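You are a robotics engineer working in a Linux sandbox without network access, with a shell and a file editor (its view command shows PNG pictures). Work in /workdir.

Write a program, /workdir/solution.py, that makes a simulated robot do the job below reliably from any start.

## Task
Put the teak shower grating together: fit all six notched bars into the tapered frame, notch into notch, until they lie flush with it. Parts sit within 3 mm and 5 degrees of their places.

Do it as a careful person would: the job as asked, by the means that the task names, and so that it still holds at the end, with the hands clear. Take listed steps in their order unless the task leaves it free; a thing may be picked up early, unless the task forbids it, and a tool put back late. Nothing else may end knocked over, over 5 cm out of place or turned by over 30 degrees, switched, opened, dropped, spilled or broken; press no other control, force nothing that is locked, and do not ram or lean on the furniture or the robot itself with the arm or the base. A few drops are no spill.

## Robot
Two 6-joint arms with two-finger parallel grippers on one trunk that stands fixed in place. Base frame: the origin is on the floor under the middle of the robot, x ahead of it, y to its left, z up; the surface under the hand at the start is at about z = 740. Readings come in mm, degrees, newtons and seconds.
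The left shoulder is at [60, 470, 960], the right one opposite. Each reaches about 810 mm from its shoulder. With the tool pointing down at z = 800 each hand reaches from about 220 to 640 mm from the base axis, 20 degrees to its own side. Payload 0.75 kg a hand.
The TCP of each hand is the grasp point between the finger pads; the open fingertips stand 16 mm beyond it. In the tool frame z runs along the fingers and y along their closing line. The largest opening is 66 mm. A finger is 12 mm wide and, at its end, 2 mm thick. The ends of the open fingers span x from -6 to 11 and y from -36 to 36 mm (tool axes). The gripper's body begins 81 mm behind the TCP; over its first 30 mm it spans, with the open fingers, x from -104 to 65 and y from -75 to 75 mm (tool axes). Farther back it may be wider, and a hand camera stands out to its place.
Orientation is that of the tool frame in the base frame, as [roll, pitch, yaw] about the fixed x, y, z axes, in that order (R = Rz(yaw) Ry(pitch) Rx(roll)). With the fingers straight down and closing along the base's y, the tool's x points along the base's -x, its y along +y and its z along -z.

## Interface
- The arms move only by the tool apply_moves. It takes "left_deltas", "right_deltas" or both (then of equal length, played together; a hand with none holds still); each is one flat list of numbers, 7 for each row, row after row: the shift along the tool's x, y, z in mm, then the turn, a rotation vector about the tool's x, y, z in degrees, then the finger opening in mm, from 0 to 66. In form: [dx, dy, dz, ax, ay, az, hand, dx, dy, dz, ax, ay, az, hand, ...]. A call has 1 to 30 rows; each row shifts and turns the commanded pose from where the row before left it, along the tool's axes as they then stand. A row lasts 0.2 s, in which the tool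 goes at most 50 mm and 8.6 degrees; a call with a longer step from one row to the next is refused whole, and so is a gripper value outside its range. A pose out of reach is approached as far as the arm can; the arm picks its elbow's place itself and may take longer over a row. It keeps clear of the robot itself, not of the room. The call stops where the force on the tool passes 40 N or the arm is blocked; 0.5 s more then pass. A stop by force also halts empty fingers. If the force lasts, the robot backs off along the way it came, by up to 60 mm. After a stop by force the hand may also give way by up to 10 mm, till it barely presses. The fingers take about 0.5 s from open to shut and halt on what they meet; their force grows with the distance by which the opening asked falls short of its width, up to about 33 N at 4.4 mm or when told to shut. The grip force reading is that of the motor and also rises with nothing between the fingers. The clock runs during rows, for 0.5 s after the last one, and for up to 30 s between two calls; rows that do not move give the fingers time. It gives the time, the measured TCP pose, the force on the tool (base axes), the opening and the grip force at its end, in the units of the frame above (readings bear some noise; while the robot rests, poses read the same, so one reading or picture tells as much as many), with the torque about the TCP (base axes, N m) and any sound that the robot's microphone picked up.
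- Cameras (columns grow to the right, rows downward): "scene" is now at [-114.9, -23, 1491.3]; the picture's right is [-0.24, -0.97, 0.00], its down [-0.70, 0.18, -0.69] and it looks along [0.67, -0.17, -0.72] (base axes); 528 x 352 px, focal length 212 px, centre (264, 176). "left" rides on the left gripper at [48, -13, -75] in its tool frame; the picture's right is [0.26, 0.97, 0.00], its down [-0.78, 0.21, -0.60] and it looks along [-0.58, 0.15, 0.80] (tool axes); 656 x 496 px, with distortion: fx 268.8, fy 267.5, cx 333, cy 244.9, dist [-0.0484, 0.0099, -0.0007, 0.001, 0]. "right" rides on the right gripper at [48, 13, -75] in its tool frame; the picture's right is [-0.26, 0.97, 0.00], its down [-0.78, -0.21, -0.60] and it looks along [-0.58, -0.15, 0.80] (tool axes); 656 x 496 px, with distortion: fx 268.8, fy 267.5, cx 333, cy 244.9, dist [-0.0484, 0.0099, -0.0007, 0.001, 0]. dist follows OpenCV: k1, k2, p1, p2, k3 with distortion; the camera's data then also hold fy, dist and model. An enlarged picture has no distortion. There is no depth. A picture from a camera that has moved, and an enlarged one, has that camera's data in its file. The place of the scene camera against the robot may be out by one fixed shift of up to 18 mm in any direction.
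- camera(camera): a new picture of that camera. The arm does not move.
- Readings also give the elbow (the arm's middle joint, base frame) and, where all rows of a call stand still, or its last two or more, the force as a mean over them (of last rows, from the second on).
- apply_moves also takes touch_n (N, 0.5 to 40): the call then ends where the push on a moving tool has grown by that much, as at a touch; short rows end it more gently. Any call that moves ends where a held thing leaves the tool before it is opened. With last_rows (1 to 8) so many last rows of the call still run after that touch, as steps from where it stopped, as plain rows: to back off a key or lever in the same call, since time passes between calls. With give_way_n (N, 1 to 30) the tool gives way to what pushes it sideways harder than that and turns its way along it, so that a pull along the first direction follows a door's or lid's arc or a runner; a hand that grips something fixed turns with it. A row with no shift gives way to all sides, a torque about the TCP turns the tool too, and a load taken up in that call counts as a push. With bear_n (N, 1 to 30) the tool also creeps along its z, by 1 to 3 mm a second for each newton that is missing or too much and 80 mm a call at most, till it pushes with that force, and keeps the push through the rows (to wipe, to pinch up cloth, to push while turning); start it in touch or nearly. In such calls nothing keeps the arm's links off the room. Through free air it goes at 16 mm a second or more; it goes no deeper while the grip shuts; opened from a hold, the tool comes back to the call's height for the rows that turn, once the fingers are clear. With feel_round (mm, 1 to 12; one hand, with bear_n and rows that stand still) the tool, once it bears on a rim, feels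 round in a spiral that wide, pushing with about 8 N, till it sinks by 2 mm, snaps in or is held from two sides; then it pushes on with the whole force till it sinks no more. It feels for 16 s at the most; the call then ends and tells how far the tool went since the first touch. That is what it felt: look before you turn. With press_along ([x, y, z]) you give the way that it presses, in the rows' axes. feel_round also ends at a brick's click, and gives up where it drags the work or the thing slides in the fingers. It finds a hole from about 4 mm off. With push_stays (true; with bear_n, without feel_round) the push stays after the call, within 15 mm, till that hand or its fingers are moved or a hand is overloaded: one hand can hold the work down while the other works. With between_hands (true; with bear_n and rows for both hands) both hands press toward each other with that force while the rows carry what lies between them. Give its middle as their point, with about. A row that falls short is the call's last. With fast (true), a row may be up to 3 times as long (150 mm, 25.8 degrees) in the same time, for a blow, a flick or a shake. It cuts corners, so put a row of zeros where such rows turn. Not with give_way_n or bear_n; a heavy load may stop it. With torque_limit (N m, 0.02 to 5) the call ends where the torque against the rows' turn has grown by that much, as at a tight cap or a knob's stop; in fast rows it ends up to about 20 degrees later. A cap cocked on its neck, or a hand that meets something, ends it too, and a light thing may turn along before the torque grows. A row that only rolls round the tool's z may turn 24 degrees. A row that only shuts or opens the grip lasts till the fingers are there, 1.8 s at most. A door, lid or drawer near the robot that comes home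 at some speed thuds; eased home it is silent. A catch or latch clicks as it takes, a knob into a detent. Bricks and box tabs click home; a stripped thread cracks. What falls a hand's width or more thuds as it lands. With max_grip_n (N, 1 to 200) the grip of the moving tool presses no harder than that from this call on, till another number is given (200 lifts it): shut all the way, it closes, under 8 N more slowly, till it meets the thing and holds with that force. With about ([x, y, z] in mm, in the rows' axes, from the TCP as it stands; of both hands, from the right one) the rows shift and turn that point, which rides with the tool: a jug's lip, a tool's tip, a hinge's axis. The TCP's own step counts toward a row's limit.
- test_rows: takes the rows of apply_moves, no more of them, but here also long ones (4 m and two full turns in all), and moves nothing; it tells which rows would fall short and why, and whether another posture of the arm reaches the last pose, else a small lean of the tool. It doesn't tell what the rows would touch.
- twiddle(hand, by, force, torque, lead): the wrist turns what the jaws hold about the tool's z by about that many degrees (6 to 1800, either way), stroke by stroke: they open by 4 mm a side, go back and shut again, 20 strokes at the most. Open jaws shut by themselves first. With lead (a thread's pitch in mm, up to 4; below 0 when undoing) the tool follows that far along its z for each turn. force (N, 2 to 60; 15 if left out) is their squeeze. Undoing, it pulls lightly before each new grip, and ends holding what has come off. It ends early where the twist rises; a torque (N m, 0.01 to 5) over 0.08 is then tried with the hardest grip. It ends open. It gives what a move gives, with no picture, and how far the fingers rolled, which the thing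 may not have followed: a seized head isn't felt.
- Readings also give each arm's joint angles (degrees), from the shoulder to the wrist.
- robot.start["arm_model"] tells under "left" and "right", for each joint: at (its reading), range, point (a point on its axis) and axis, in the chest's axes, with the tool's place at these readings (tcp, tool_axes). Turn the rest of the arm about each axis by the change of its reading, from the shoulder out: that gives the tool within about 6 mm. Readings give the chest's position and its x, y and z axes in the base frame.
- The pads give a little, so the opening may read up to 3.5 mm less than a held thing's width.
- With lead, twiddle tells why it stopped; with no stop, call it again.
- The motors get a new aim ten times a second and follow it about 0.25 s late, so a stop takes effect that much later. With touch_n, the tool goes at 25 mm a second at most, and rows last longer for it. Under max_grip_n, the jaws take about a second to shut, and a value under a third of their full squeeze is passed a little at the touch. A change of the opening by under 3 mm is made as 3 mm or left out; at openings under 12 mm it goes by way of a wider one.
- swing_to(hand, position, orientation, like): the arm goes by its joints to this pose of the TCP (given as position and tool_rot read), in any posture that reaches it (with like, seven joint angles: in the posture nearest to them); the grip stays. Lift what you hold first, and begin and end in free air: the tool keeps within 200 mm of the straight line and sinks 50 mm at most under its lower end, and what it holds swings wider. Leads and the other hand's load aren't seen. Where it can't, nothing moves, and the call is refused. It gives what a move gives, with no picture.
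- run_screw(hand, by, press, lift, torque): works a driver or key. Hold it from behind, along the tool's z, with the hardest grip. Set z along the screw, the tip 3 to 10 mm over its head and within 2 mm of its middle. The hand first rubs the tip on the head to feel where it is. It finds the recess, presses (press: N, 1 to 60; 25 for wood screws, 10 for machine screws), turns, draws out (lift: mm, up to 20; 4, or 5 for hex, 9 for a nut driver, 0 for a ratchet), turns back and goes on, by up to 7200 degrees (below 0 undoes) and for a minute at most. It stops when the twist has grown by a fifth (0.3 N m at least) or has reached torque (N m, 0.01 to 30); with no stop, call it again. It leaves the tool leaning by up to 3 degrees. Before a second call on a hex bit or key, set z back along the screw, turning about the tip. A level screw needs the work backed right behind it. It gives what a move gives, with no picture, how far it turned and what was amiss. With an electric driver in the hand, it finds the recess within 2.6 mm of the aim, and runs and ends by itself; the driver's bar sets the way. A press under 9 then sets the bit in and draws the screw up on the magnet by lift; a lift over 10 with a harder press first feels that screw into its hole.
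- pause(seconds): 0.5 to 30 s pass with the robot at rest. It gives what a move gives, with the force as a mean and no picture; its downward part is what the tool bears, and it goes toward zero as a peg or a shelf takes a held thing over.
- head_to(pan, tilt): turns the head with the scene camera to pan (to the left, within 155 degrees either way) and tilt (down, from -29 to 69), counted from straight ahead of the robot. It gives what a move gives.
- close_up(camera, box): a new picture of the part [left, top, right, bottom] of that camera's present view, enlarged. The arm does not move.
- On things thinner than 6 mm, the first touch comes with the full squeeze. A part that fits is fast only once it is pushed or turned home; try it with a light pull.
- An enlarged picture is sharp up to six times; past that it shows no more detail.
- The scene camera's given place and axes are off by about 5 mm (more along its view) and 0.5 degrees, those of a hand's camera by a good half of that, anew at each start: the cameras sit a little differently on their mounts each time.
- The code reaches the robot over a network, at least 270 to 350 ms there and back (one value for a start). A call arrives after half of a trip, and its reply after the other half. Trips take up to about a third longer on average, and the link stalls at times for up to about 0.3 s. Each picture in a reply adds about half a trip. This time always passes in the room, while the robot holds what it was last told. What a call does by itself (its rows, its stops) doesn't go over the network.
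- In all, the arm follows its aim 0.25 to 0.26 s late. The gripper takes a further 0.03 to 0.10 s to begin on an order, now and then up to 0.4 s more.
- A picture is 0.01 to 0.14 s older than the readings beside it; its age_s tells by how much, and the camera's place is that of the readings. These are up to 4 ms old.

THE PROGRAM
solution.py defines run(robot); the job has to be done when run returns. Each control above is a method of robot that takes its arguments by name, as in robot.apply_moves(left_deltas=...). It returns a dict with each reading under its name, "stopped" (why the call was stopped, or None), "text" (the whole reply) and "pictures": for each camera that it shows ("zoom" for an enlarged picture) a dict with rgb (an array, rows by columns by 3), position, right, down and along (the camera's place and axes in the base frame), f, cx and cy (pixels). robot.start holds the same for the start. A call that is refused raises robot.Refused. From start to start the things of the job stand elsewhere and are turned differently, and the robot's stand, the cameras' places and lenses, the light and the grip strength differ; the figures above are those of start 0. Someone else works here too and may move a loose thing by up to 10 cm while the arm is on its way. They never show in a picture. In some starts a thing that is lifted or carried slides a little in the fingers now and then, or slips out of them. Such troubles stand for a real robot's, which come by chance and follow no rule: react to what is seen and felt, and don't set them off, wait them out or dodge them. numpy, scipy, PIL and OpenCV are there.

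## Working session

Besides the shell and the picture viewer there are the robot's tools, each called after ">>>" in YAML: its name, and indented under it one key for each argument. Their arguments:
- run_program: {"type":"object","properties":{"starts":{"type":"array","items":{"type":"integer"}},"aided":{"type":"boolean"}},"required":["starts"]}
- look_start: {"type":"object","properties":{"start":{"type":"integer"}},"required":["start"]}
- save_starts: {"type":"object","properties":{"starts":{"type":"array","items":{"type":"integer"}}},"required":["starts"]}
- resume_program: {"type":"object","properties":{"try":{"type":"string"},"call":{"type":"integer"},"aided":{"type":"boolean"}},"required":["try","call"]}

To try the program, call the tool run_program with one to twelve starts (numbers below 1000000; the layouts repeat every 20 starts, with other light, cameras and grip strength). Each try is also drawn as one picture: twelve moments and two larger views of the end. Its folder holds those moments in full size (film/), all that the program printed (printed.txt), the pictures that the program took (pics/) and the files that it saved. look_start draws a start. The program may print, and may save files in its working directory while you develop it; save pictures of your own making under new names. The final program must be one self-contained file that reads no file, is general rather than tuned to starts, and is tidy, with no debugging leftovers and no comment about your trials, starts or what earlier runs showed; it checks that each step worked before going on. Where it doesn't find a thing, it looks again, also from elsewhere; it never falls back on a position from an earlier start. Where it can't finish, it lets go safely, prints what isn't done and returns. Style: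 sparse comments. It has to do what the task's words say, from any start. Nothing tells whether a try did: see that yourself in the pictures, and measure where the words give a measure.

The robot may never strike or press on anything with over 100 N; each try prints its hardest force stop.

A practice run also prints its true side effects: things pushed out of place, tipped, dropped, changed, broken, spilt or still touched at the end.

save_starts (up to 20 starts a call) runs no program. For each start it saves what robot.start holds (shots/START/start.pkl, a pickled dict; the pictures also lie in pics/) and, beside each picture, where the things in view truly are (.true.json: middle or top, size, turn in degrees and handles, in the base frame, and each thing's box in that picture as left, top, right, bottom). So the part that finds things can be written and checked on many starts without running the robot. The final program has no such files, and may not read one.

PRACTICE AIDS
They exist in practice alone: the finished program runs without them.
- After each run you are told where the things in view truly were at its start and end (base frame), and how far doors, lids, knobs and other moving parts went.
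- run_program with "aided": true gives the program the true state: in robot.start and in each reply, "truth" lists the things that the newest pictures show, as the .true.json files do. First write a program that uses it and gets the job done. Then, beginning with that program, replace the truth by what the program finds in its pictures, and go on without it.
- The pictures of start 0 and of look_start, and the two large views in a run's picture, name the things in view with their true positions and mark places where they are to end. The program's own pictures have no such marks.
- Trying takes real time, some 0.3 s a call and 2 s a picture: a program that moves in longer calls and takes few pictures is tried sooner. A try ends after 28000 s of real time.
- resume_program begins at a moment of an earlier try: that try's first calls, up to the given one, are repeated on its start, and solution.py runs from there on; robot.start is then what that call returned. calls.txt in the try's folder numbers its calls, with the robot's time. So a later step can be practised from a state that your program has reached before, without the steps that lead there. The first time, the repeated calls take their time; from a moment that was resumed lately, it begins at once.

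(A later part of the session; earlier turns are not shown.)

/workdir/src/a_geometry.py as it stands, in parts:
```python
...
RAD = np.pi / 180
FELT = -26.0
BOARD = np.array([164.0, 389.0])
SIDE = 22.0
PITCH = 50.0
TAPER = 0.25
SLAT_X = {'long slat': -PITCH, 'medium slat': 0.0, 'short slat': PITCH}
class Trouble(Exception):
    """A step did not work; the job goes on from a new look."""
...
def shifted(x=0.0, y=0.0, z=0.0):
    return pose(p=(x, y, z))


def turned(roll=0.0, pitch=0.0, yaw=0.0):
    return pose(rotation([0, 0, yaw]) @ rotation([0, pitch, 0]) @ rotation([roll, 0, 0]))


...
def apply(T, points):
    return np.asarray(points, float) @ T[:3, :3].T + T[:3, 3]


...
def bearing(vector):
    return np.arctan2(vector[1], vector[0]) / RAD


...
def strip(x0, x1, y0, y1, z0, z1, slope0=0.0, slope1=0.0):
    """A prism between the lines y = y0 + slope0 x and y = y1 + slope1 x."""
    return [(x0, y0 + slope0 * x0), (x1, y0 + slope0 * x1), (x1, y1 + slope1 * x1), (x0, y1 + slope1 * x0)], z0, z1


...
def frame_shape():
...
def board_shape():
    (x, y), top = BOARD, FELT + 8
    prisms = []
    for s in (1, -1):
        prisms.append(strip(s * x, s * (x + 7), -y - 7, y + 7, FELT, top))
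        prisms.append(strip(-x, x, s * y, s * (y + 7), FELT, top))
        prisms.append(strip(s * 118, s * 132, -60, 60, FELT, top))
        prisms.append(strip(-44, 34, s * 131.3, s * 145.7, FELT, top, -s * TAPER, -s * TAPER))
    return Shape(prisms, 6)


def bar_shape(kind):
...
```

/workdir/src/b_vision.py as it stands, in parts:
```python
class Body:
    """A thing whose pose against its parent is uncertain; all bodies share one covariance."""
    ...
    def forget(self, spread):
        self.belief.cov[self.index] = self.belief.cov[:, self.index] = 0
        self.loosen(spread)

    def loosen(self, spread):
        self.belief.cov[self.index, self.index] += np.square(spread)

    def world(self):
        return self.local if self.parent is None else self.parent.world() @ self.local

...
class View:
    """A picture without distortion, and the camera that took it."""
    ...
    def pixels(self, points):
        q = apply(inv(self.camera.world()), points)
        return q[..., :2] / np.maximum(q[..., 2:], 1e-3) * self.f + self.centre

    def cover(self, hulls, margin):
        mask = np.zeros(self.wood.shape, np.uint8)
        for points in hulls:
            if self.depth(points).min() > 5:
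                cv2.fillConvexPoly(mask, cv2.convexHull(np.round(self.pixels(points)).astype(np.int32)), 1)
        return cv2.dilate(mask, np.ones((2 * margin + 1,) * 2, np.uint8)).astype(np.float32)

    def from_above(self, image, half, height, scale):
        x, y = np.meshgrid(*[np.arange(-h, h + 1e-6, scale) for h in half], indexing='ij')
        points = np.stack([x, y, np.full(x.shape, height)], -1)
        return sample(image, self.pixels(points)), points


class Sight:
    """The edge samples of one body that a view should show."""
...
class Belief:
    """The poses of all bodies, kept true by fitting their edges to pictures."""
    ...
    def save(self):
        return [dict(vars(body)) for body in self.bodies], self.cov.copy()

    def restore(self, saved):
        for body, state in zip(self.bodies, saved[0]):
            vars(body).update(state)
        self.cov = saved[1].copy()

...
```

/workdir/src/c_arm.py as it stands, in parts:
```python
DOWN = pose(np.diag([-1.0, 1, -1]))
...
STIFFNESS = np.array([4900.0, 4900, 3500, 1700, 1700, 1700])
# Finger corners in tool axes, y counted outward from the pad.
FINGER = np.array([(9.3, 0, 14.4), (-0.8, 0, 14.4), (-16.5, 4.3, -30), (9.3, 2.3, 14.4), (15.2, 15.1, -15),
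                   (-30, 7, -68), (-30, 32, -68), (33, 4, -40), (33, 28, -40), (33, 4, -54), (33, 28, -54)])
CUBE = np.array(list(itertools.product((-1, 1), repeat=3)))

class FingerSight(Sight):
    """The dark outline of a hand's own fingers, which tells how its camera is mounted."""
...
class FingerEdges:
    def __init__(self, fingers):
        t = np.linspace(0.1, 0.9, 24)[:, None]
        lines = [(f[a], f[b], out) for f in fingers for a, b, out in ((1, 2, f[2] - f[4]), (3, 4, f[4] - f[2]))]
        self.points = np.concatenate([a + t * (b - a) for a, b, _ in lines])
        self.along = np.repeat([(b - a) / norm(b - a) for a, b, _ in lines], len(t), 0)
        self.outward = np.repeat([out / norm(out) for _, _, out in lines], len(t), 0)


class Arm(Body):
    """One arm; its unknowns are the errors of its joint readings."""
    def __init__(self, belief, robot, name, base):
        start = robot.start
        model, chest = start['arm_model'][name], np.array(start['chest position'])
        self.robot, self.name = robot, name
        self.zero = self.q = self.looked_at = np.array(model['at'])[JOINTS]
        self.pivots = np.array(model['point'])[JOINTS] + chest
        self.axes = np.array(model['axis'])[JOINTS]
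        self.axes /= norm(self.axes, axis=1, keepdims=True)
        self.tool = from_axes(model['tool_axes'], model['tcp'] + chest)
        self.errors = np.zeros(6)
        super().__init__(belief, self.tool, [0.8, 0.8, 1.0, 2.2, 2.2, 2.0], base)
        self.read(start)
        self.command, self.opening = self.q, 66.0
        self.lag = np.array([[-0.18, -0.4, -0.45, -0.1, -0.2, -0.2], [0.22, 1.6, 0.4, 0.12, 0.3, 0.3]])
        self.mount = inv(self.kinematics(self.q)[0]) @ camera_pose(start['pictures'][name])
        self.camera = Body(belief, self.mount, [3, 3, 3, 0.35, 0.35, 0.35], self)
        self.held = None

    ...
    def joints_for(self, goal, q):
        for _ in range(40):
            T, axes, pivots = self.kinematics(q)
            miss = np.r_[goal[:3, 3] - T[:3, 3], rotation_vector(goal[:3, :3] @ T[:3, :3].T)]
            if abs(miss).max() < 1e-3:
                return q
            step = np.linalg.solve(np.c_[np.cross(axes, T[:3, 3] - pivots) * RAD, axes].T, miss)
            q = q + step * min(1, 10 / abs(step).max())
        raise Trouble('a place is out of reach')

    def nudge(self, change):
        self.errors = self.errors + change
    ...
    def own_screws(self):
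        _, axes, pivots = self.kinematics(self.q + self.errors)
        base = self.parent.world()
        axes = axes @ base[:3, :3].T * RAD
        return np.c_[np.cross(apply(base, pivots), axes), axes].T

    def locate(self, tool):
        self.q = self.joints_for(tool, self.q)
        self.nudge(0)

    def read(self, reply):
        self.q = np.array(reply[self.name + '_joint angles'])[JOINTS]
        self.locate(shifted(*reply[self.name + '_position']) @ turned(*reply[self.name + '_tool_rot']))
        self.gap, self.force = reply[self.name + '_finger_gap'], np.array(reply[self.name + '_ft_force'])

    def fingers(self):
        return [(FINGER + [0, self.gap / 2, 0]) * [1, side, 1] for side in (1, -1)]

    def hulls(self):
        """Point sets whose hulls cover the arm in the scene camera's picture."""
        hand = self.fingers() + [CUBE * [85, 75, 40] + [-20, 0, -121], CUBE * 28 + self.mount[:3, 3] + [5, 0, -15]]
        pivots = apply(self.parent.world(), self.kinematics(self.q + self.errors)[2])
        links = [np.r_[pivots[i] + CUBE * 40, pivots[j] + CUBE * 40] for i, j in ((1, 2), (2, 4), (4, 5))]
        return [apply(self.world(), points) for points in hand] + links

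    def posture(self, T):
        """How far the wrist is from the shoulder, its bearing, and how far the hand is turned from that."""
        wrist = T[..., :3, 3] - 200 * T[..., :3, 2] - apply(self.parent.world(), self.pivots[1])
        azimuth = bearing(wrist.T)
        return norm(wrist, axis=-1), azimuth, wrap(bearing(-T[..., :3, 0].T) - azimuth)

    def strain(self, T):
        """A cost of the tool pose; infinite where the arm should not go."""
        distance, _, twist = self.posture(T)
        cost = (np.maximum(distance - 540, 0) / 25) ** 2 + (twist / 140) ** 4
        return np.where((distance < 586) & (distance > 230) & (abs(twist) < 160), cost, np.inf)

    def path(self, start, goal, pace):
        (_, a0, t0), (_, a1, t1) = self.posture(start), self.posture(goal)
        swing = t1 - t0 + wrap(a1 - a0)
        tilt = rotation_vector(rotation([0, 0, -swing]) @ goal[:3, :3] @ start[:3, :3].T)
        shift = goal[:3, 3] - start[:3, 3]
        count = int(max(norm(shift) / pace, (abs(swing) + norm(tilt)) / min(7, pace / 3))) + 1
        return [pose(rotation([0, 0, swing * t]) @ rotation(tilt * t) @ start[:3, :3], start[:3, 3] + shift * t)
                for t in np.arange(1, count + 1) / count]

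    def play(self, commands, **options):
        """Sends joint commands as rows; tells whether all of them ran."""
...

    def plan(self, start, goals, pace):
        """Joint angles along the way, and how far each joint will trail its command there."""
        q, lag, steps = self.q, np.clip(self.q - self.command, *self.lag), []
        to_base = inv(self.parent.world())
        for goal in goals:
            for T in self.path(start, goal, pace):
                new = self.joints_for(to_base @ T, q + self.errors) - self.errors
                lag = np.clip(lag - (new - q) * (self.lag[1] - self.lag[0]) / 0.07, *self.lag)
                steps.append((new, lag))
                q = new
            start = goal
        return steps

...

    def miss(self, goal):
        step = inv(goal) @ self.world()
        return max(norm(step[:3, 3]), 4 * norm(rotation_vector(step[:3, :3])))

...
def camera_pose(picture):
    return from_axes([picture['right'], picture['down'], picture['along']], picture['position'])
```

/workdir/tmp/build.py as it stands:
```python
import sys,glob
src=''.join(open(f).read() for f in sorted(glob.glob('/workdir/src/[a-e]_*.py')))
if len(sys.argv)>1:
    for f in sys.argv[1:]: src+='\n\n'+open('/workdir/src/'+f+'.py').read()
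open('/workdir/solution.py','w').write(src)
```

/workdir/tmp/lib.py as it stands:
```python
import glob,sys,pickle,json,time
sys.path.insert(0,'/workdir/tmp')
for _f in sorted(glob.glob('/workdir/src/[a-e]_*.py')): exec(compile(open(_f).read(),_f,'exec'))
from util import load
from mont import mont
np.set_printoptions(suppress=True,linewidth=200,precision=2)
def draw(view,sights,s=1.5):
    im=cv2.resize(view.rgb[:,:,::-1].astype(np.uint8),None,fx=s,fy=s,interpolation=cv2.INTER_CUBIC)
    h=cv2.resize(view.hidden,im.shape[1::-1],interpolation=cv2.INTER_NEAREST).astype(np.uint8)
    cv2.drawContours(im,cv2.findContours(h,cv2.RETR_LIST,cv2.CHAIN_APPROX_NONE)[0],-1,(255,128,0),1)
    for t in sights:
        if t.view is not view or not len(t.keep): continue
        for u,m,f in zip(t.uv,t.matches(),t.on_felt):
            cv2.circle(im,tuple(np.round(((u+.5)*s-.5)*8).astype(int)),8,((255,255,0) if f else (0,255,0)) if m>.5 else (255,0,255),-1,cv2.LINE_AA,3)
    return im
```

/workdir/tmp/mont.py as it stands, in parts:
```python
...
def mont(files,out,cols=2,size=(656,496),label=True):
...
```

```bash
cd /workdir && python3 - <<'E'
s=open('src/c_arm.py').read()
s=s.replace("""            if abs(miss).max() < 1e-3:
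                return q
            step = np.linalg.solve(np.c_[np.cross(axes, T[:3, 3] - pivots) * RAD, axes].T, miss)
            q = q + step * min(1, 10 / abs(step).max())
        raise Trouble('a place is out of reach')
""","""            if abs(miss).max() < 1e-3:
                break
            J = np.c_[np.cross(axes, T[:3, 3] - pivots) * RAD, axes].T
            step = np.linalg.solve(J.T @ J + 0.01 * np.eye(6), J.T @ miss)
            q = q + step * min(1, 10 / abs(step).max())
        return q
""")
s=s.replace("""            for T in self.path(start, goal, pace):
""","""            if self.posture(goal)[0] > 600:
                raise Trouble('a place is out of reach')
            for T in self.path(start, goal, pace):
""")
s=s.replace("""        return [(FINGER + [0, self.gap / 2, 0]) * [1, side, 1] for side in (1, -1)]
""","""        return [(part + [0, self.gap / 2, 0]) * [1, side, 1] for part in (BLADE, KNUCKLE) for side in (1, -1)]
""")
s=s.replace("""FINGER = np.array([(9.3, 0, 14.4), (-0.8, 0, 14.4), (-16.5, 4.3, -30), (9.3, 2.3, 14.4), (15.2, 15.1, -15),
                   (-30, 7, -68), (-30, 32, -68), (33, 4, -40), (33, 28, -40), (33, 4, -54), (33, 28, -54)])
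""","""BLADE = np.array([(9.3, 0, 14.4), (-0.8, 0, 14.4), (-16.5, 4.3, -30), (9.3, 2.3, 14.4), (15.2, 15.1, -15),
                  (-30, 7, -68), (-30, 32, -68), (20, 27, -40), (20, 4, -50)])
KNUCKLE = np.array([(x, y, z) for x, z in ((20, -34), (28, -40), (31, -48), (15, -66)) for y in (5, 28)])
""")
s=s.replace("for f in fingers for a, b","for f in fingers[:2] for a, b")
open('src/c_arm.py','w').write(s)
E
python3 tmp/t7.py
```

```text
{'048_left': array([ 43.7,  61.1,  14.6,   0.3, 103.9,  43.6]), '055_left': array([ 39.9,  45.8,  55.9,   0.1,  80.3, -50.1])}
003_right 0.25 0.95 [25.52 33.57 65.49  4.45 89.59 24.95] [-0.14  0.13  0.13 -0.05  1.74 -0.52] [-498.7   248.71 -777.47]
010_right 0.15 0.94 [25.21 35.88 65.98  0.55 77.7  24.93] [-0.22  0.13  0.13 -0.1   1.77 -0.61] [-498.68  249.02 -777.36]
017_right 0.2 0.92 [ 20.92  29.76  80.6    0.38  71.51 110.08] [-0.2   0.14  0.21 -0.23  1.82 -0.5 ] [-498.54  249.43 -777.33]
024_right 0.17 0.92 [ 30.23  35.36  67.58   0.05  76.76 -59.58] [-0.27  0.05  0.36 -0.02  1.77 -0.6 ] [-498.21  249.4  -777.24]
030_right 0.28 0.83 [ -0.89  27.39  92.28   0.53  61.67 -91.29] [-0.26 -0.11  0.59 -0.01  1.78 -0.6 ] [-498.1   250.25 -776.98]
033_right 0.13 0.96 [-6.49 24.49 89.85  0.89 67.78 -7.49] [-0.26 -0.11  0.57  0.01  1.75 -0.58] [-498.1   250.19 -776.9 ]
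040_right 0.16 0.96 [-2.74 25.14 93.18  0.77 61.19 86.61] [-0.39 -0.14  0.48  0.09  1.85 -0.74] [-498.06  250.07 -777.04]
048_left 0.22 0.96 [ 43.71  62.75  11.28   0.31 105.53  43.66] [-0.08 -0.06 -0.04  1.45  0.18 -3.71] [-499.94  250.87 -778.39]
055_left 0.29 0.87 [ 40.02  45.61  56.19   0.13  80.09 -50.07] [-0.08 -0.15  0.18  1.45 -0.19 -3.78] [-500.57  250.9  -778.39]
{'x': np.float64(166.0), 'y': np.float64(392.0), 'w': np.float64(4.0), 'h': np.float64(5.0), 'c0': np.float64(118.0), 'c1': np.float64(127.0), 'cl': np.float64(59.0), 's0': np.float64(131.3), 's1': np.float64(145.7), 'sa': np.float64(-40.0), 'sb': np.float64(39.0), 'ch': np.float64(8.0)} 1.0196285
{'x': np.float64(166.5), 'y': np.float64(392.0), 'w': np.float64(3.0), 'h': np.float64(4.0), 'c0': np.float64(118.5), 'c1': np.float64(126.5), 'cl': np.float64(59.5), 's0': np.float64(131.3), 's1': np.float64(145.2), 'sa': np.float64(-40.0), 'sb': np.float64(39.5), 'ch': np.float64(8.0)} 1.1162784
```

```bash
cd /workdir && python3 - <<'E'
import cv2
from tmp.mont import mont
a=cv2.imread('runs/004_start0/pics/034_zoom.png');b=cv2.imread('runs/004_start0/pics/036_zoom.png');c=cv2.imread('runs/004_start0/pics/004_zoom.png');d=cv2.imread('runs/004_start0/pics/018_zoom.png')
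mont([a,b,c,d],'tmp/b.png',2,(656,496))
E
```

```text
(no output)
```

View /workdir/tmp/a.png

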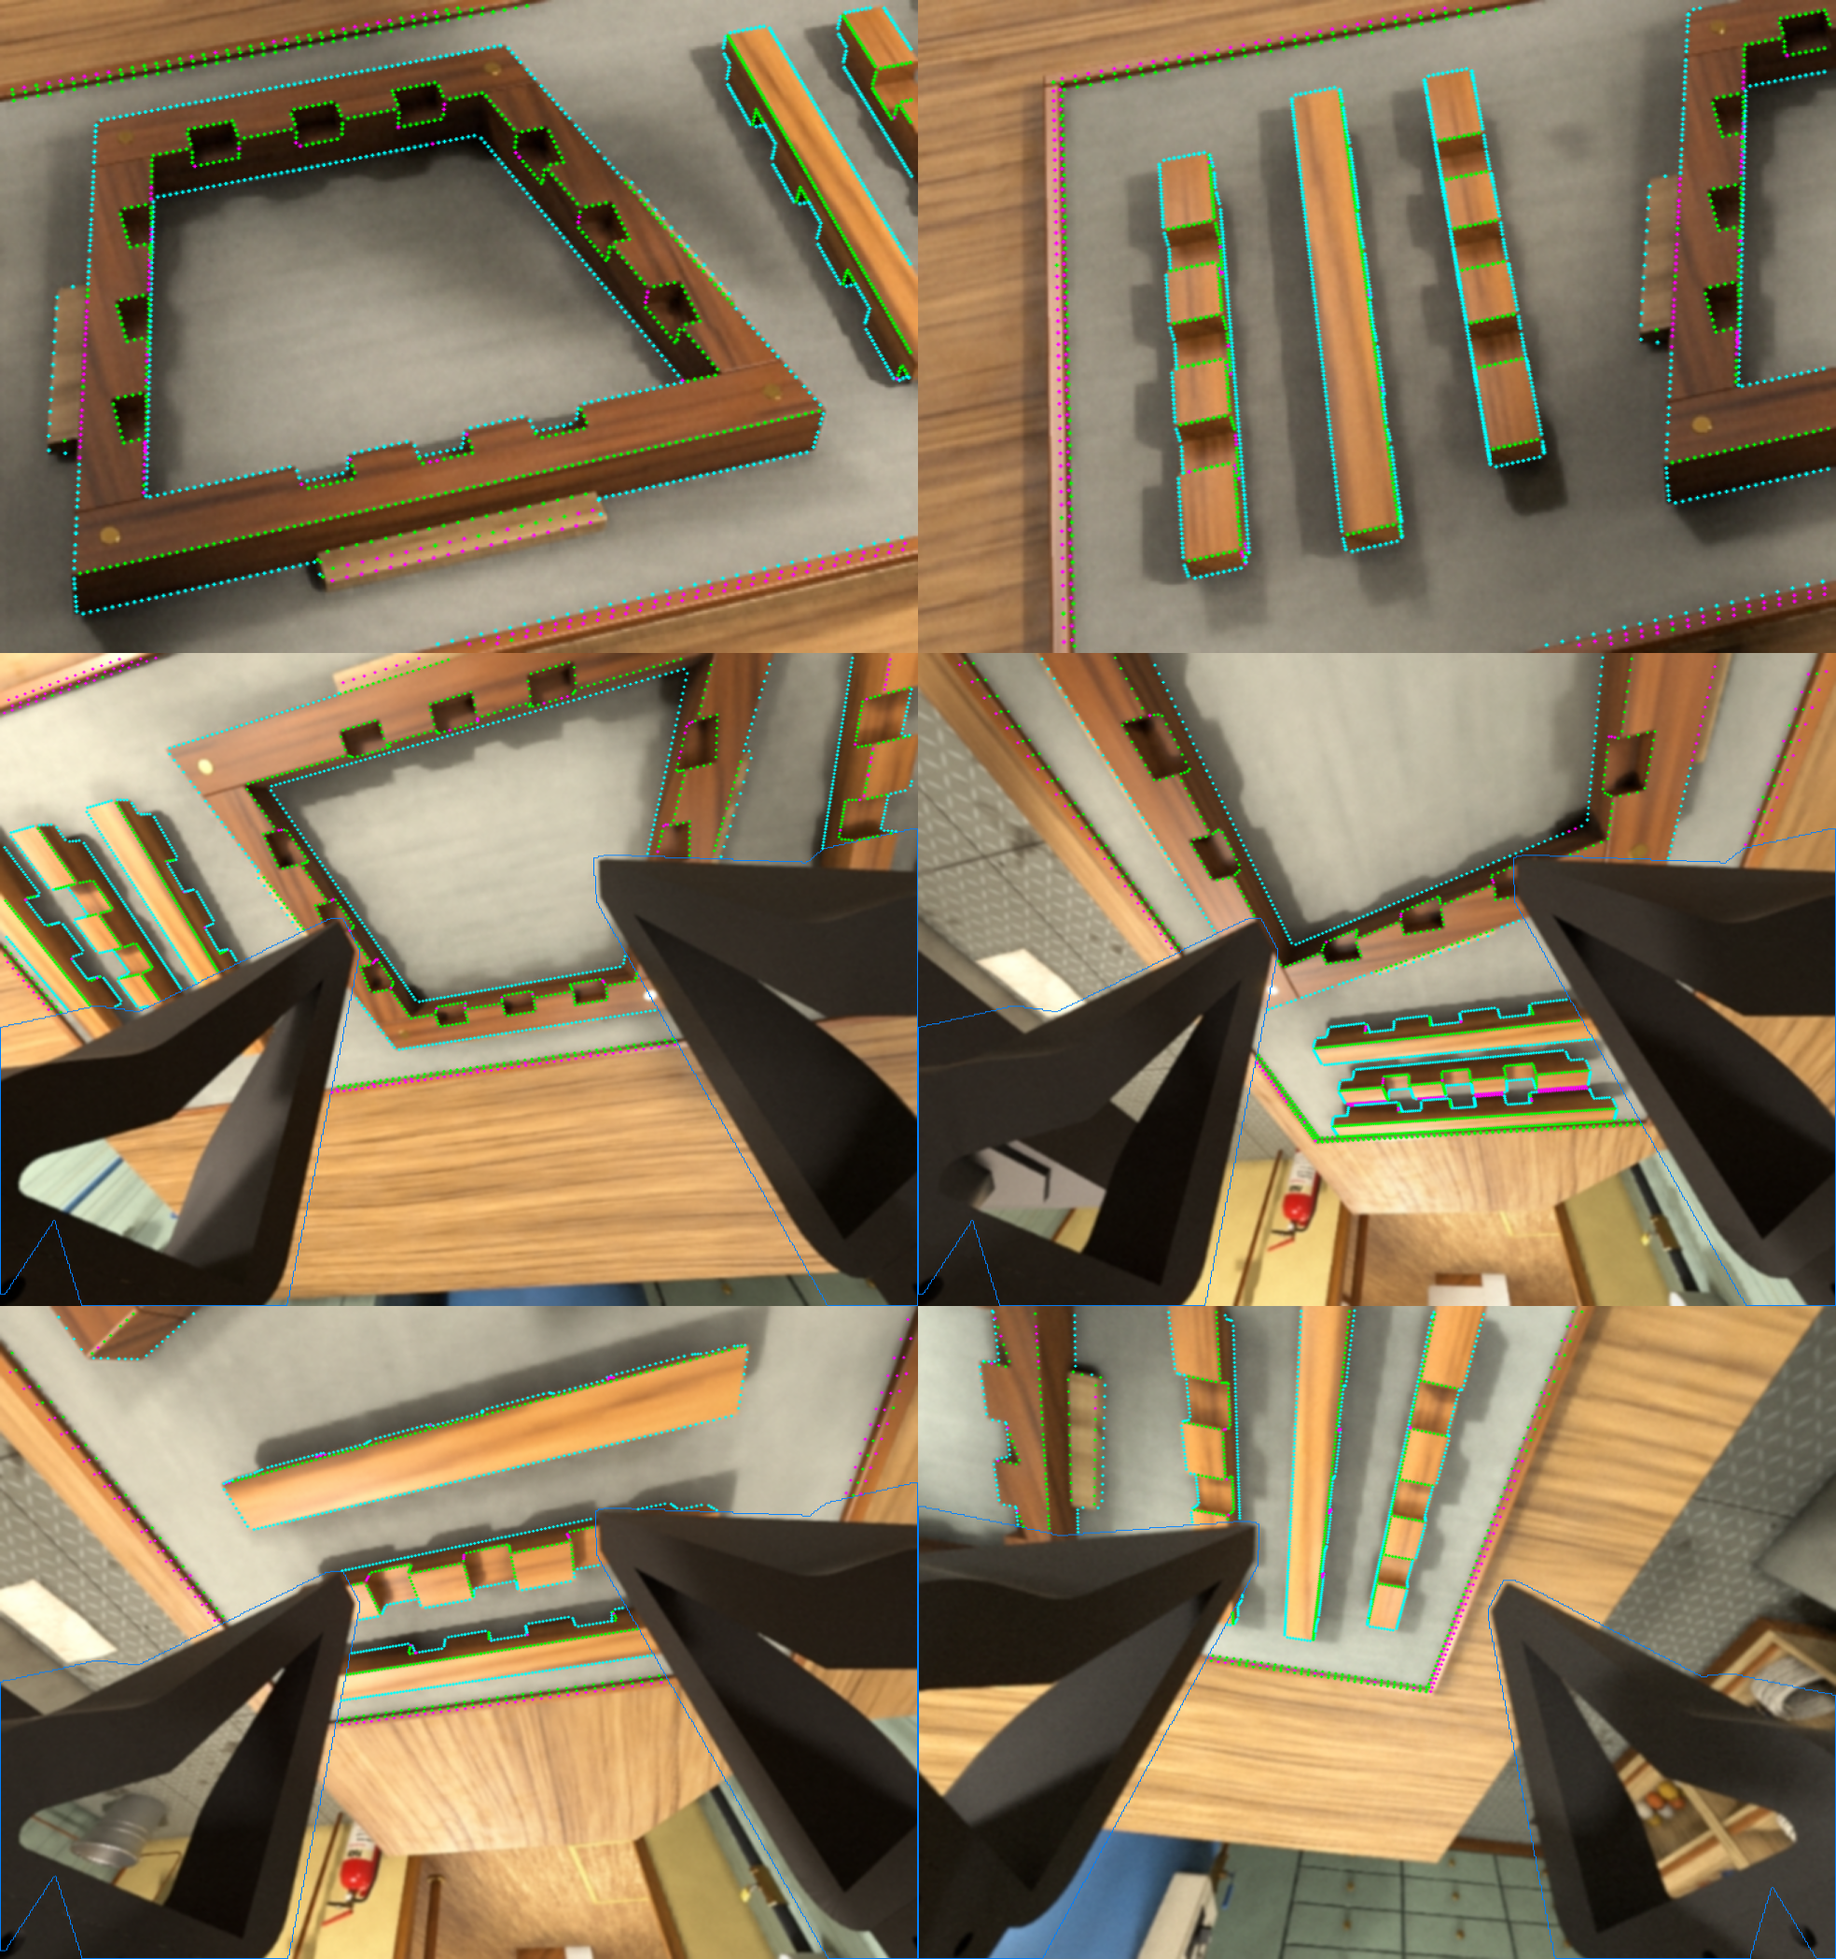

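View /workdir/tmp/b.png

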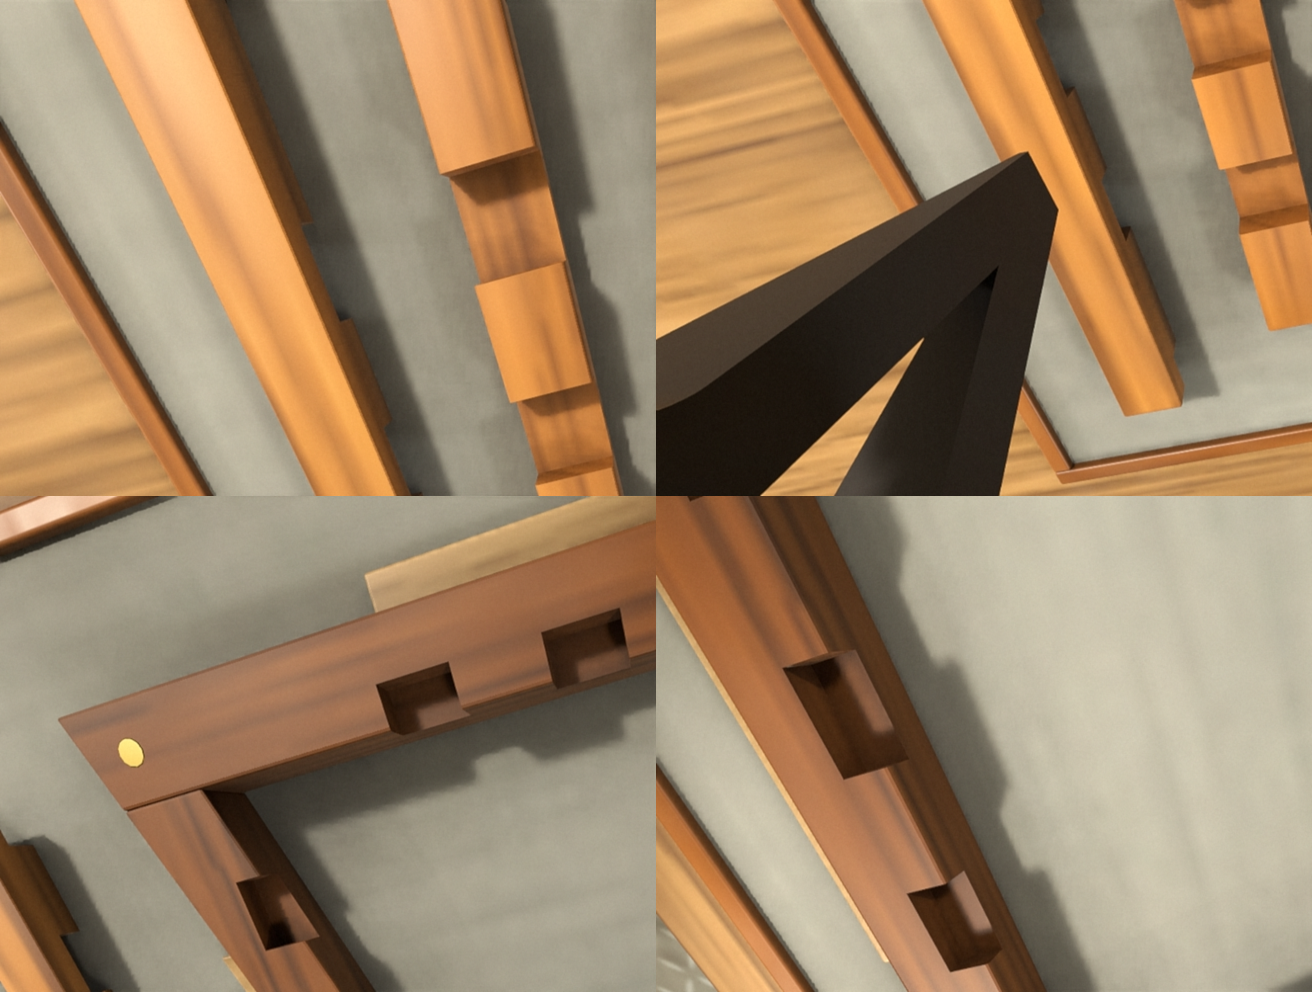

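```bash
cd /workdir && python3 - <<'E'
s=open('src/a_geometry.py').read()
s=s.replace("BOARD = np.array([164.0, 389.0])","BOARD = np.array([166.0, 391.0])")
s=s.replace("""    return np.arctan2(vector[1], vector[0]) / RAD""","""    return np.arctan2(vector[..., 1], vector[..., 0]) / RAD""")
s=s.replace("""        prisms.append(strip(s * x, s * (x + 7), -y - 7, y + 7, FELT, top))
        prisms.append(strip(-x, x, s * y, s * (y + 7), FELT, top))
        prisms.append(strip(s * 118, s * 132, -60, 60, FELT, top))
        prisms.append(strip(-44, 34, s * 131.3, s * 145.7, FELT, top, -s * TAPER, -s * TAPER))""",
"""        prisms.append(strip(s * x, s * (x + 9), -y - 9, y + 9, FELT, top))
        prisms.append(strip(-x, x, s * y, s * (y + 9), FELT, top))
        prisms.append(strip(s * 117, s * 132, -61, 61, FELT, top))
        prisms.append(strip(-42, 41, s * 130.5, s * 146, FELT, top, -s * TAPER, -s * TAPER))""")
open('src/a_geometry.py','w').write(s)
s=open('src/c_arm.py').read()
s=s.replace("bearing(wrist.T)","bearing(wrist)").replace("bearing(-T[..., :3, 0].T)","bearing(-T[..., :3, 0])")
a=s.index("    def plan(self"); b=s.index("    def miss(self")
s=s[:a]+'''    def plan(self, start, q, lag, goals, pace):
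        """Joint angles along the way, and how far each joint will trail its command there."""
        steps, to_base = [], inv(self.parent.world())
        for goal in goals:
            if self.posture(goal)[0] > 600:
                raise Trouble('a place is out of reach')
            for T in self.path(start, goal, pace):
                new = self.joints_for(to_base @ T, q + self.errors) - self.errors
                lag = np.clip(lag - (new - q) * (self.lag[1] - self.lag[0]) / 0.07, *self.lag)
                steps.append((new, lag))
                q = new
            start = goal
        self.aim = start, q, lag
        return steps

    def move(self, *goals, pace=35):
        """Moves through free air, then slackens the joints so that they don't creep."""
        before = self.q
        steps = self.plan(self.world(), self.q, np.clip(self.q - self.command, *self.lag), goals, pace)
        commands = [q - lag for q, lag in steps]
        q, lag = steps[-1]
        self.push = np.zeros(3)
        if not self.play(commands + [commands[-1], q - self.lag.mean(0)]):
            raise Trouble('the %s arm was stopped' % self.name)
        trailed = self.q - commands[-1]
        for edge in self.lag:
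            learn = (lag == edge) & (abs(q - before) > 0.1)
            edge += learn * np.clip(trailed - edge, -0.5, 0.5) * 0.5
        self.lag[1] = np.maximum(self.lag[1], self.lag[0] + 0.05)
        self.aim = self.world(), self.q, self.lag.mean(0)

    def press(self, goals, force, pace=2.0, rows=2):
        """Goes on from the last aim in touch, leaning on the work with this force."""
        steps = self.plan(*self.aim, goals, pace)
        steps += steps[-1:] * rows
        S = self.own_screws() / RAD
        give = (S[:3] + np.cross(S[3:].T, self.world()[:3, 3]).T).T / STIFFNESS[:, None]
        pushes = [self.push + (force - self.push) * min(1, (i + 1) / 2) for i in range(len(steps))]
        self.push = np.array(force, float)
        if not self.play([q - lag + give @ push for (q, lag), push in zip(steps, pushes)]):
            raise Trouble('the %s arm was stopped' % self.name)

'''+s[b:]
s=s.replace("(abs(swing) + norm(tilt)) / min(7, pace / 3)","(abs(swing) + norm(tilt)) / min(7, pace / 2)")
open('src/c_arm.py','w').write(s)
E
cat > src/d_eyes.py <<'E'


LYING = shifted(z=FELT + SIDE)
RESTING = np.array([1, 1, 0.2, 0.15, 0.05, 0.5])


class Bar(Body):
    def __init__(self, belief, kind):
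        super().__init__(belief, LYING, RESTING, shape=bar_shape(kind))
        self.kind, self.found = kind, False
        self.length = 2 * self.shape.corners[..., 0].max()
        self.mitre = 0.0

    def slots(self):
        if self.kind == 'bearer':
            return [shifted(y=y) @ turned(yaw=yaw) for y in (0, PITCH, -PITCH) for yaw in (0, 180)]
        return [shifted(x=SLAT_X[self.kind]) @ turned(yaw=-90)]

    def distance_to(self, T):
        ends = [(-100, 0, 0), (100, 0, 0), (0, SIDE, 0)]
        return norm(apply(self.world(), ends) - apply(T, ends), axis=1).max()

    def seated(self):
        return self.found and self.parent is None and min(map(self.distance_to, self.slots())) < 2

    def attach(self, parent, spread):
        self.local = self.world() if parent is None else inv(parent.world()) @ self.world()
        self.parent = parent
        self.forget(spread)


class Eyes:
    """Takes the pictures and keeps the belief about frame, bars, cameras and arms."""

    def __init__(self, robot):
        self.robot, self.belief = robot, Belief()
        self.frame = Body(self.belief, np.eye(4), [0.01] * 3 + [0.001] * 3, shape=frame_shape())
        self.board = Body(self.belief, np.eye(4), [0.01] * 6, shape=board_shape())
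        self.base = Body(self.belief, shifted(-500, 0, -778), [15, 15, 8, 0.1, 0.1, 2])
        self.head = Body(self.belief, camera_pose(robot.start['pictures']['scene']), HEAD_SPREAD, self.base)
        self.left, self.right = (Arm(self.belief, robot, name, self.base) for name in ('left', 'right'))
        self.bars = [Bar(self.belief, kind) for kind in ['bearer'] * 3 + list(SLAT_X)]
        self.random = np.random.default_rng(0)

    def things(self):
        return [self.frame] + [bar for bar in self.bars if bar.found]

    def sights(self, views, bodies=None):
        things = self.things()
        return [Sight(view, body, things + [self.board]) for view in views for body in bodies or things]

    def size(self, camera):
        return np.array(self.robot.start['pictures'][camera]['rgb'].shape[1::-1])

    def scene_view(self, points):
        whole = View(self.whole, self.head)
        uv = whole.pixels(points)
        low, high = np.clip(uv.min(0), 0, whole.size - 40), np.clip(uv.max(0), 40, whole.size)
        box = np.r_[low, np.maximum(high, low + 40)].round().astype(int).tolist()
        view = View(self.robot.close_up(camera='scene', box=box)['pictures']['zoom'], self.head)
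        view.hidden = view.cover(self.left.hulls() + self.right.hulls(), 2)
        self.head.loosen([0.1] * 3 + [0.01] * 3)
        return view

    def frame_view(self):
        return self.scene_view(CUBE * [125, 160, 30])

    def board_view(self):
        return self.scene_view(CUBE * np.r_[BOARD + 15, 15] + [0, 0, FELT + 15])

    def hand_view(self, arm):
        width, height = self.size(arm.name).tolist()
        picture = self.robot.close_up(camera=arm.name, box=[0, 0, width, height])['pictures']['zoom']
        arm.locate(camera_pose(picture) @ inv(arm.mount))
        arm.loosen(0.06 + 0.003 * norm(arm.q - arm.looked_at))
        arm.looked_at = arm.q
        view = View(picture, arm.camera)
        if arm.held is None and arm.finger_fits < 3:
            arm.shape = FingerEdges(arm.fingers())
            self.belief.fit(lambda: [FingerSight(view, arm)])
            arm.finger_fits += 1
        view.hidden = view.cover([apply(arm.world(), part) for part in arm.fingers()], 3)
        return view

    def fit(self, views, vital, enough=0.7, tries=1):
        """Fits everything to the views; tells whether the vital bodies were seen well enough."""
        saved, best = self.belief.save(), (-1, None, None)
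        for attempt in range(tries):
            first = np.linalg.cholesky(self.belief.cov) @ self.random.normal(size=len(self.belief.cov))
            sights = self.belief.fit(lambda: self.sights(views), first if attempt else None)
            score = min(agreement([s for s in sights if s.body in group]) for group in vital)
            best = max(best, (score, self.belief.save(), sights), key=lambda entry: entry[0])
            self.belief.restore(saved)
            if score > enough + 0.08:
                break
        score, state, self.seen = best
        if score > enough:
            self.belief.restore(state)
            self.weigh_mitres(views)
        return score > enough

    def agreement(self, body):
        return agreement([s for s in self.seen if s.body is body])

    def weigh_mitres(self, views):
        """Gathers evidence on which side of each slat is the narrow one, and turns its model to suit."""
        for bar in self.bars:
            if bar.kind == 'bearer' or not bar.found or self.agreement(bar) < 0.7:
                continue
            points = bar.shape.points
            shoulder = (abs(points[:, 0]) > bar.length / 2 - 16) & (points[:, 2] < -SIDE / 2 - 0.5) & \
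                       (abs(bar.shape.along[:, 0]) < 0.9)
            misses = []
            for _ in range(2):
                misses.append([np.sum((0.6 - s.matches()) * shoulder[s.keep]) for s in self.sights(views, [bar])])
                bar.local = bar.local @ turned(yaw=180)
            bar.mitre += np.sum(misses[1]) - np.sum(misses[0])
            if bar.mitre < 0:
                self.reverse(bar)

    def reverse(self, bar):
        bar.local, bar.mitre = bar.local @ turned(yaw=180), abs(bar.mitre)
        signs = bar.index[[0, 1, 3, 4]]
        self.belief.cov[signs] *= -1
        self.belief.cov[:, signs] *= -1

    def find_frame(self):
        """Matches the frame's outline to the scene, turning the head if need be."""
        pan, tilt = self.robot.start['head pan, tilt']
        for turn in (0, 20, -20, 0):
            if hasattr(self, 'whole'):
                self.robot.head_to(pan=pan + turn, tilt=tilt + 4)
            self.whole = self.robot.camera(camera='scene')['pictures']['scene']
            self.base.local, self.head.local = shifted(-500, 0, -778), camera_pose(self.whole)
            self.base.forget([15, 15, 8, 0.1, 0.1, 2])
            self.head.forget(HEAD_SPREAD)
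            view = View(self.whole, self.head)
            wood, points = view.from_above(view.wood, (400, 700), FELT / 2, 4)
            _, (i, j), yaw = max(best_place(cv2.filter2D(wood, -1, frame_pattern(yaw)), yaw)
                                 for yaw in range(0, 360, 4))
            self.base.local = inv(shifted(*points[i, j, :2]) @ turned(yaw=yaw)) @ self.base.local
            if self.fit([self.frame_view()], [[self.frame]], tries=4):
                return
        raise Trouble('the frame was not found')

    def survey(self):
        """Checks that each bar is where it was, and searches for those that are not."""
        view = self.board_view()
        for bar in self.bars:
            bar.loosen(RESTING * (0.2 if bar.seated() else 1))
        if not self.fit([view], [[self.frame]], 0.55):
            raise Trouble('the frame is not in view')
        for sight in self.seen[1:]:
            if len(sight.keep) > 60 and agreement([sight]) < 0.68:
                sight.body.found = False
        if not all(bar.found for bar in self.bars):
            self.search(view)
            self.fit([view], [[self.frame]], 0.55)

    def search(self, view):
        lost = [bar for bar in self.bars if not bar.found]
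        known = [apply(thing.world(), corners) for thing in self.things() for corners in thing.shape.corners]
        glow = (view.rgb[..., 0] - view.rgb[..., 2]) * view.wood * (1 - view.cover(known, 0))
        glow, points = view.from_above(glow, BOARD, LYING[2, 3], 2)
        trials = []
        for T in ridges(glow, points, len(lost) + 2):
            for bar in {bar.kind: bar for bar in lost}.values():
                trials.append((*self.try_place(view, bar, centred(glow, points, T, bar.length)), bar.kind))
        for score, T, kind in sorted(trials, key=lambda trial: -trial[0]):
            free = [bar for bar in lost if bar.kind == kind and not bar.found]
            taken = any(norm(apply(inv(bar.local), T[:3, 3]) / [100, 12, 15]) < 1 for bar in lost if bar.found)
            if score > 0.62 and free and not taken:
                free[0].local, free[0].found, free[0].mitre = T, True, 0.0
                free[0].forget(RESTING)

    def try_place(self, view, bar, T):
        saved = self.belief.save()
        bar.local = T
        bar.forget([5, 2.5, 0.2, 0.1, 0.05, 1.5])
        sight, = self.belief.fit(lambda: self.sights([view], [bar]))
        matches, lengthwise = sight.matches(), abs(bar.shape.along[sight.keep, 0]) > 0.9
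        score = sum(matches[part].sum() / (part.sum() + 2) for part in (lengthwise, ~lengthwise)) / 2
        T = bar.local
        self.belief.restore(saved)
        return score, T


HEAD_SPREAD = [8, 8, 8, 0.4, 0.4, 0.4]


def grid(half, scale, yaw):
    x, y = np.mgrid[-half:half + 1, -half:half + 1] * scale
    c, s = np.cos(yaw * RAD), np.sin(yaw * RAD)
    return c * x + s * y, c * y - s * x


def even(mask):
    return (mask / mask.sum()).astype(np.float32)


def best_place(score, yaw):
    return score.max(), np.unravel_index(score.argmax(), score.shape), yaw


def frame_pattern(yaw):
    x, y = grid(56, 4, yaw)
    out = np.maximum(abs(x) - 103, abs(y) - 116 + TAPER * x)
    return even(abs(out) < 13) - even((out < -20) & (out > -45)) / 2 - even((out > 22) & (out < 42)) / 2


def ridges(glow, points, count):
    """Poses of the brightest bar-wide stripes in a picture from above."""
    yaws, scores = range(0, 180, 3), []
    for yaw in yaws:
        u, v = grid(52, 2, yaw)
        core, left, right = (even((abs(u) < 95) & (abs(v - at) < wide)) for at, wide in ((0, 10), (15, 3), (-15, 3)))
        scores.append(np.minimum(*(cv2.filter2D(glow, -1, core - flank, borderType=cv2.BORDER_CONSTANT)
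                                   for flank in (left, right))))
    scores = np.array(scores)
    score, poses = scores.max(0), []
    while len(poses) < count and score.max() > 8:
        _, (i, j), _ = best_place(score, 0)
        poses.append(shifted(*points[i, j]) @ turned(yaw=yaws[scores[:, i, j].argmax()]))
        u, v, _ = np.moveaxis(apply(inv(poses[-1]), points), -1, 0)
        score[(abs(u) < 150) & (abs(v) < 20)] = 0
    return poses


def centred(glow, points, T, length):
    """Slides the pose along its stripe till a bar of this length covers the stripe best."""
    u, v, _ = np.moveaxis(apply(inv(T), points), -1, 0)
    u, glow = u[abs(v) < 8], glow[abs(v) < 8]
    slides = np.arange(-50, 51, 2)
    beyond = abs(u - slides[:, None]) - length / 2
    step = (glow * (abs(beyond) < 24) * -np.sign(beyond)).sum(1)
    return T @ shifted(x=slides[step.argmax()])
E
sed -i 's/        self.held = None$/        self.held, self.finger_fits, self.push = None, 0, np.zeros(3)/' src/c_arm.py
cat > src/e_job.py <<'E'


class Job(Eyes):
    def park_pose(self, arm):
        side = np.sign(arm.pivots[0, 1])
        return self.base.world() @ shifted(300, side * 620, 960) @ DOWN

    def park(self, arm):
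        goal = self.park_pose(arm)
        if arm.miss(goal) > 60:
            here = arm.world()
            arm.move(shifted(z=max(0, 90 - here[2, 3])) @ here, goal, pace=45)


def run(robot):
    job = Job(robot)
E
cat > src/dev.py <<'E'
import pickle as _pickle, time as _time, traceback as _tb
np.set_printoptions(suppress=True, linewidth=200, precision=2)


class Logged:
    def __init__(self, robot):
        self._r, self.start, self.Refused, self.log = robot, robot.start, robot.Refused, []
        self.n = 0

    def __getattr__(self, name):
        def call(**kw):
            self.n += 1
            r = getattr(self._r, name)(**kw)
            self.log.append((name, kw, r))
            if r.get('stopped'):
                print('   STOP', self.n, r['stopped'])
            return r
        return call


_run = run


def run(robot):
    lr = Logged(robot)
    t0 = _time.process_time()
    try:
        (experiment if 'experiment' in globals() else _run)(lr)
    except Exception:
        print(_tb.format_exc())
    finally:
        print('calls', lr.n, 'cpu', round(_time.process_time() - t0))
        import zlib
        open('log.pkz', 'wb').write(zlib.compress(_pickle.dumps((lr.start, lr.log)), 1))
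E
cat > src/x_survey.py <<'E'
def experiment(robot):
    job = Job(robot)
    job.park(job.left); job.park(job.right)
    job.find_frame()
    print('frame', inv(job.base.world())[:3, 3], job.agreement(job.frame))
    job.survey()
    for b in job.bars:
        T = inv(job.base.world()) @ b.world()
        print(b.kind, b.found, b.world()[:3, 3], round(bearing(T[:3, 0]), 1), round(b.mitre, 1), round(job.agreement(b), 2))
    for arm, y in ((job.right, -60), (job.left, 300)):
        goal = shifted(-60, y, 120) @ DOWN
        while not np.isfinite(arm.strain(goal)):
            goal = shifted(-5, 5 if arm is job.left else -5) @ goal
        arm.move(goal, pace=45)
        print(arm.name, 'miss', (inv(goal) @ arm.world())[:3, 3], arm.lag)
        v = job.hand_view(arm)
        ok = job.fit([v], [job.things()], tries=5)
        print(ok, v.f, agreement(job.seen), arm.errors, (inv(arm.mount) @ arm.camera.local)[:3, 3], [round(b.mitre, 1) for b in job.bars[3:]])
        job.park(arm)
E
python3 tmp/build.py x_survey dev && python3 -c "import ast;ast.parse(open('/workdir/solution.py').read())"
```

```text
(no output)
```

>>> run_program:
  starts: [0,4,8]

```text
start 0: the program ran to its end; ended at 27 s after 11 calls; force stops 0; side effects: none; picture: runs/007_start0/film.png
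truly, at the start (base frame, mm): notched teak bearer middle [495.0, 85.0, 763.0], turned -90.0 degrees; notched teak bearer middle [505.0, -530.0, 763.0], turned -90.0 degrees; notched teak bearer middle [515.0, -35.0, 763.0], turned -90.0 degrees; long teak cross slat middle [505.0, -590.0, 763.0], turned 0.0 degrees; medium teak cross slat middle [505.0, 25.0, 763.0], turned 180.0 degrees; short teak cross slat middle [505.0, -470.0, 763.0], turned 180.0 degrees; teak grating frame middle [505.0, -250.0, 765.0], turned -90.0 degrees; grating work board middle [505.0, -250.0, 750.0], turned -90.0 degrees
truly, at the end (base frame, mm): notched teak bearer middle [495.0, 85.0, 763.0], turned -90.0 degrees; notched teak bearer middle [505.0, -530.0, 763.0], turned -90.0 degrees; notched teak bearer middle [515.0, -35.0, 763.0], turned -90.0 degrees; long teak cross slat middle [505.0, -590.0, 763.0], turned 0.0 degrees; medium teak cross slat middle [505.0, 25.0, 763.0], turned 180.0 degrees; short teak cross slat middle [505.0, -470.0, 763.0], turned 180.0 degrees
frame [ 500.   -251.78  780.07] 0.9586735113170386
bearer True [  9.94 214.28  -4.01] -0.2 0.0 0.99
bearer True [-10.05 334.18  -4.01] -0.1 0.0 0.95
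bearer False [ 0.  0. -4.] -0.3 0.0 0.0
long slat False [ 0.  0. -4.] -0.3 0.0 0.0
medium slat True [  0.09 274.17  -4.01] -0.2 0.0 0.99
short slat False [ 0.  0. -4.] -0.3 0.0 0.0
right miss [ 0.73  1.91 -4.81] [[-0.12 -0.51 -0.45 -0.1  -0.17 -0.2 ]
 [ 0.08  1.6   0.5   0.31  0.19  0.05]]
True 252.7 0.9516460516944875 [-0.1   0.13  0.11 -0.08  1.82 -0.45] [-1.47  1.47  3.55] [0.0, np.float32(0.0), 0.0]
left miss [ 0.26  0.3  -7.5 ] [[-0.2  -0.65 -0.45 -0.1  -0.16 -0.22]
 [-0.03  1.6   0.79  0.17  0.14  0.05]]
True 252.7 0.9530018716222053 [ 0.17 -0.14  0.11  1.13  0.13 -3.28] [ 0.74 -0.95  1.77] [0.0, np.float32(0.6), 0.0]
calls 11 cpu 3

start 4: the program ran to its end; ended at 27 s after 11 calls; force stops 0; side effects: none; picture: runs/007_start4/film.png
truly, at the start (base frame, mm): notched teak bearer middle [395.0, 185.0, 763.0], turned -90.0 degrees; notched teak bearer middle [405.0, -430.0, 763.0], turned -90.0 degrees; notched teak bearer middle [415.0, 65.0, 763.0], turned -90.0 degrees; long teak cross slat middle [415.0, -505.0, 763.0], turned 175.0 degrees; medium teak cross slat middle [405.0, 125.0, 763.0], turned 180.0 degrees; short teak cross slat middle [405.0, -370.0, 763.0], turned 180.0 degrees; teak grating frame middle [405.0, -150.0, 765.0], turned -90.0 degrees; grating work board middle [405.0, -150.0, 750.0], turned -90.0 degrees
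truly, at the end (base frame, mm): notched teak bearer middle [395.0, 185.0, 763.0], turned -90.0 degrees; notched teak bearer middle [405.0, -430.0, 763.0], turned -90.0 degrees; notched teak bearer middle [415.0, 65.0, 763.0], turned -90.0 degrees; long teak cross slat middle [415.0, -505.0, 763.0], turned 175.0 degrees; medium teak cross slat middle [405.0, 125.0, 763.0], turned 180.0 degrees; short teak cross slat middle [405.0, -370.0, 763.0], turned 180.0 degrees
frame [ 404.4  -153.09  781.34] 0.9461607239144053
bearer True [ 10.16 214.64  -4.  ] -0.0 0.0 0.98
bearer True [-10.02 334.32  -4.01] 0.0 0.0 0.89
bearer False [ 0.  0. -4.] -0.1 0.0 0.0
long slat False [ 0.  0. -4.] -0.1 0.0 0.0
medium slat True [ -0.2  274.1   -4.01] 0.1 0.0 0.94
short slat True [   0.21 -219.7    -3.99] -180.0 0.5 0.96
right miss [ 1.48  0.69 -3.82] [[-0.15 -0.42 -0.45 -0.1  -0.31 -0.16]
 [-0.03  1.6   0.84  0.3   0.05  0.05]]
True 252.7 0.9517590701919482 [ 0.24 -0.09 -0.02 -0.24  0.57 -3.43] [1.8  0.88 2.53] [0.0, np.float32(0.0), np.float32(5.7)]
left miss [-1.41  2.61  1.72] [[-0.32 -0.68 -0.45  0.15 -0.45 -0.33]
 [-0.03  1.6   0.9   0.2   0.34  0.05]]
True 252.7 0.9574132437593845 [ 0.04 -0.23 -0.04  1.56 -0.83 -0.1 ] [-2.08  0.83 -3.16] [0.0, np.float32(0.0), np.float32(5.7)]
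calls 11 cpu 3

start 8: the program ran to its end; ended at 28 s after 11 calls; force stops 0; side effects: none; picture: runs/007_start8/film.png
truly, at the start (base frame, mm): notched teak bearer middle [470.0, 146.0, 763.0], turned -69.0 degrees; notched teak bearer middle [405.0, -480.0, 763.0], turned -90.0 degrees; notched teak bearer middle [391.0, 18.0, 763.0], turned -90.0 degrees; long teak cross slat middle [442.0, -579.0, 763.0], turned 0.0 degrees; medium teak cross slat middle [405.0, 75.0, 763.0], turned 180.0 degrees; short teak cross slat middle [405.0, -420.0, 763.0], turned 180.0 degrees; teak grating frame middle [405.0, -200.0, 765.0], turned -90.0 degrees; grating work board middle [405.0, -200.0, 750.0], turned -90.0 degrees
truly, at the end (base frame, mm): notched teak bearer middle [470.0, 146.0, 763.0], turned -69.0 degrees; notched teak bearer middle [405.0, -480.0, 763.0], turned -90.0 degrees; notched teak bearer middle [391.0, 18.0, 763.0], turned -90.0 degrees; long teak cross slat middle [442.0, -579.0, 763.0], turned 0.0 degrees; medium teak cross slat middle [405.0, 75.0, 763.0], turned 180.0 degrees; short teak cross slat middle [405.0, -420.0, 763.0], turned 180.0 degrees
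frame [ 400.43 -196.82  784.97] 0.960937585035566
bearer True [-13.91 217.43  -4.01] -0.0 0.0 0.99
bearer True [ 65.14 344.98  -4.01] 21.0 0.0 0.94
bearer False [ 0.  0. -4.] -0.1 0.0 0.0
long slat False [ 0.  0. -4.] -0.1 0.0 0.0
medium slat True [  0.05 273.99  -4.01] 0.1 0.0 0.92
short slat True [   0.35 -219.56   -4.  ] 0.0 2.0 0.97
right miss [-1.27 -0.15 -2.79] [[-0.34 -0.41 -0.45  0.15 -0.27 -0.4 ]
 [ 0.09  1.6   0.49  0.37  0.43  0.05]]
True 252.7 0.9527604403270717 [-0.5  -0.14 -0.24  3.93  2.5  -0.96] [-1.87  0.68 -0.7 ] [0.0, np.float32(0.0), np.float32(5.1)]
left miss [ 0.77 -1.03 -5.52] [[-0.1  -0.42 -0.45 -0.1  -0.17 -0.11]
 [ 0.    1.6   0.52  0.11  0.3   0.05]]
True 252.7 0.9704406718751217 [ 0.53 -0.66  0.47  0.14 -0.94  3.19] [-1.44  0.07 -2.78] [0.0, np.float32(0.0), np.float32(5.1)]
calls 11 cpu 3
```

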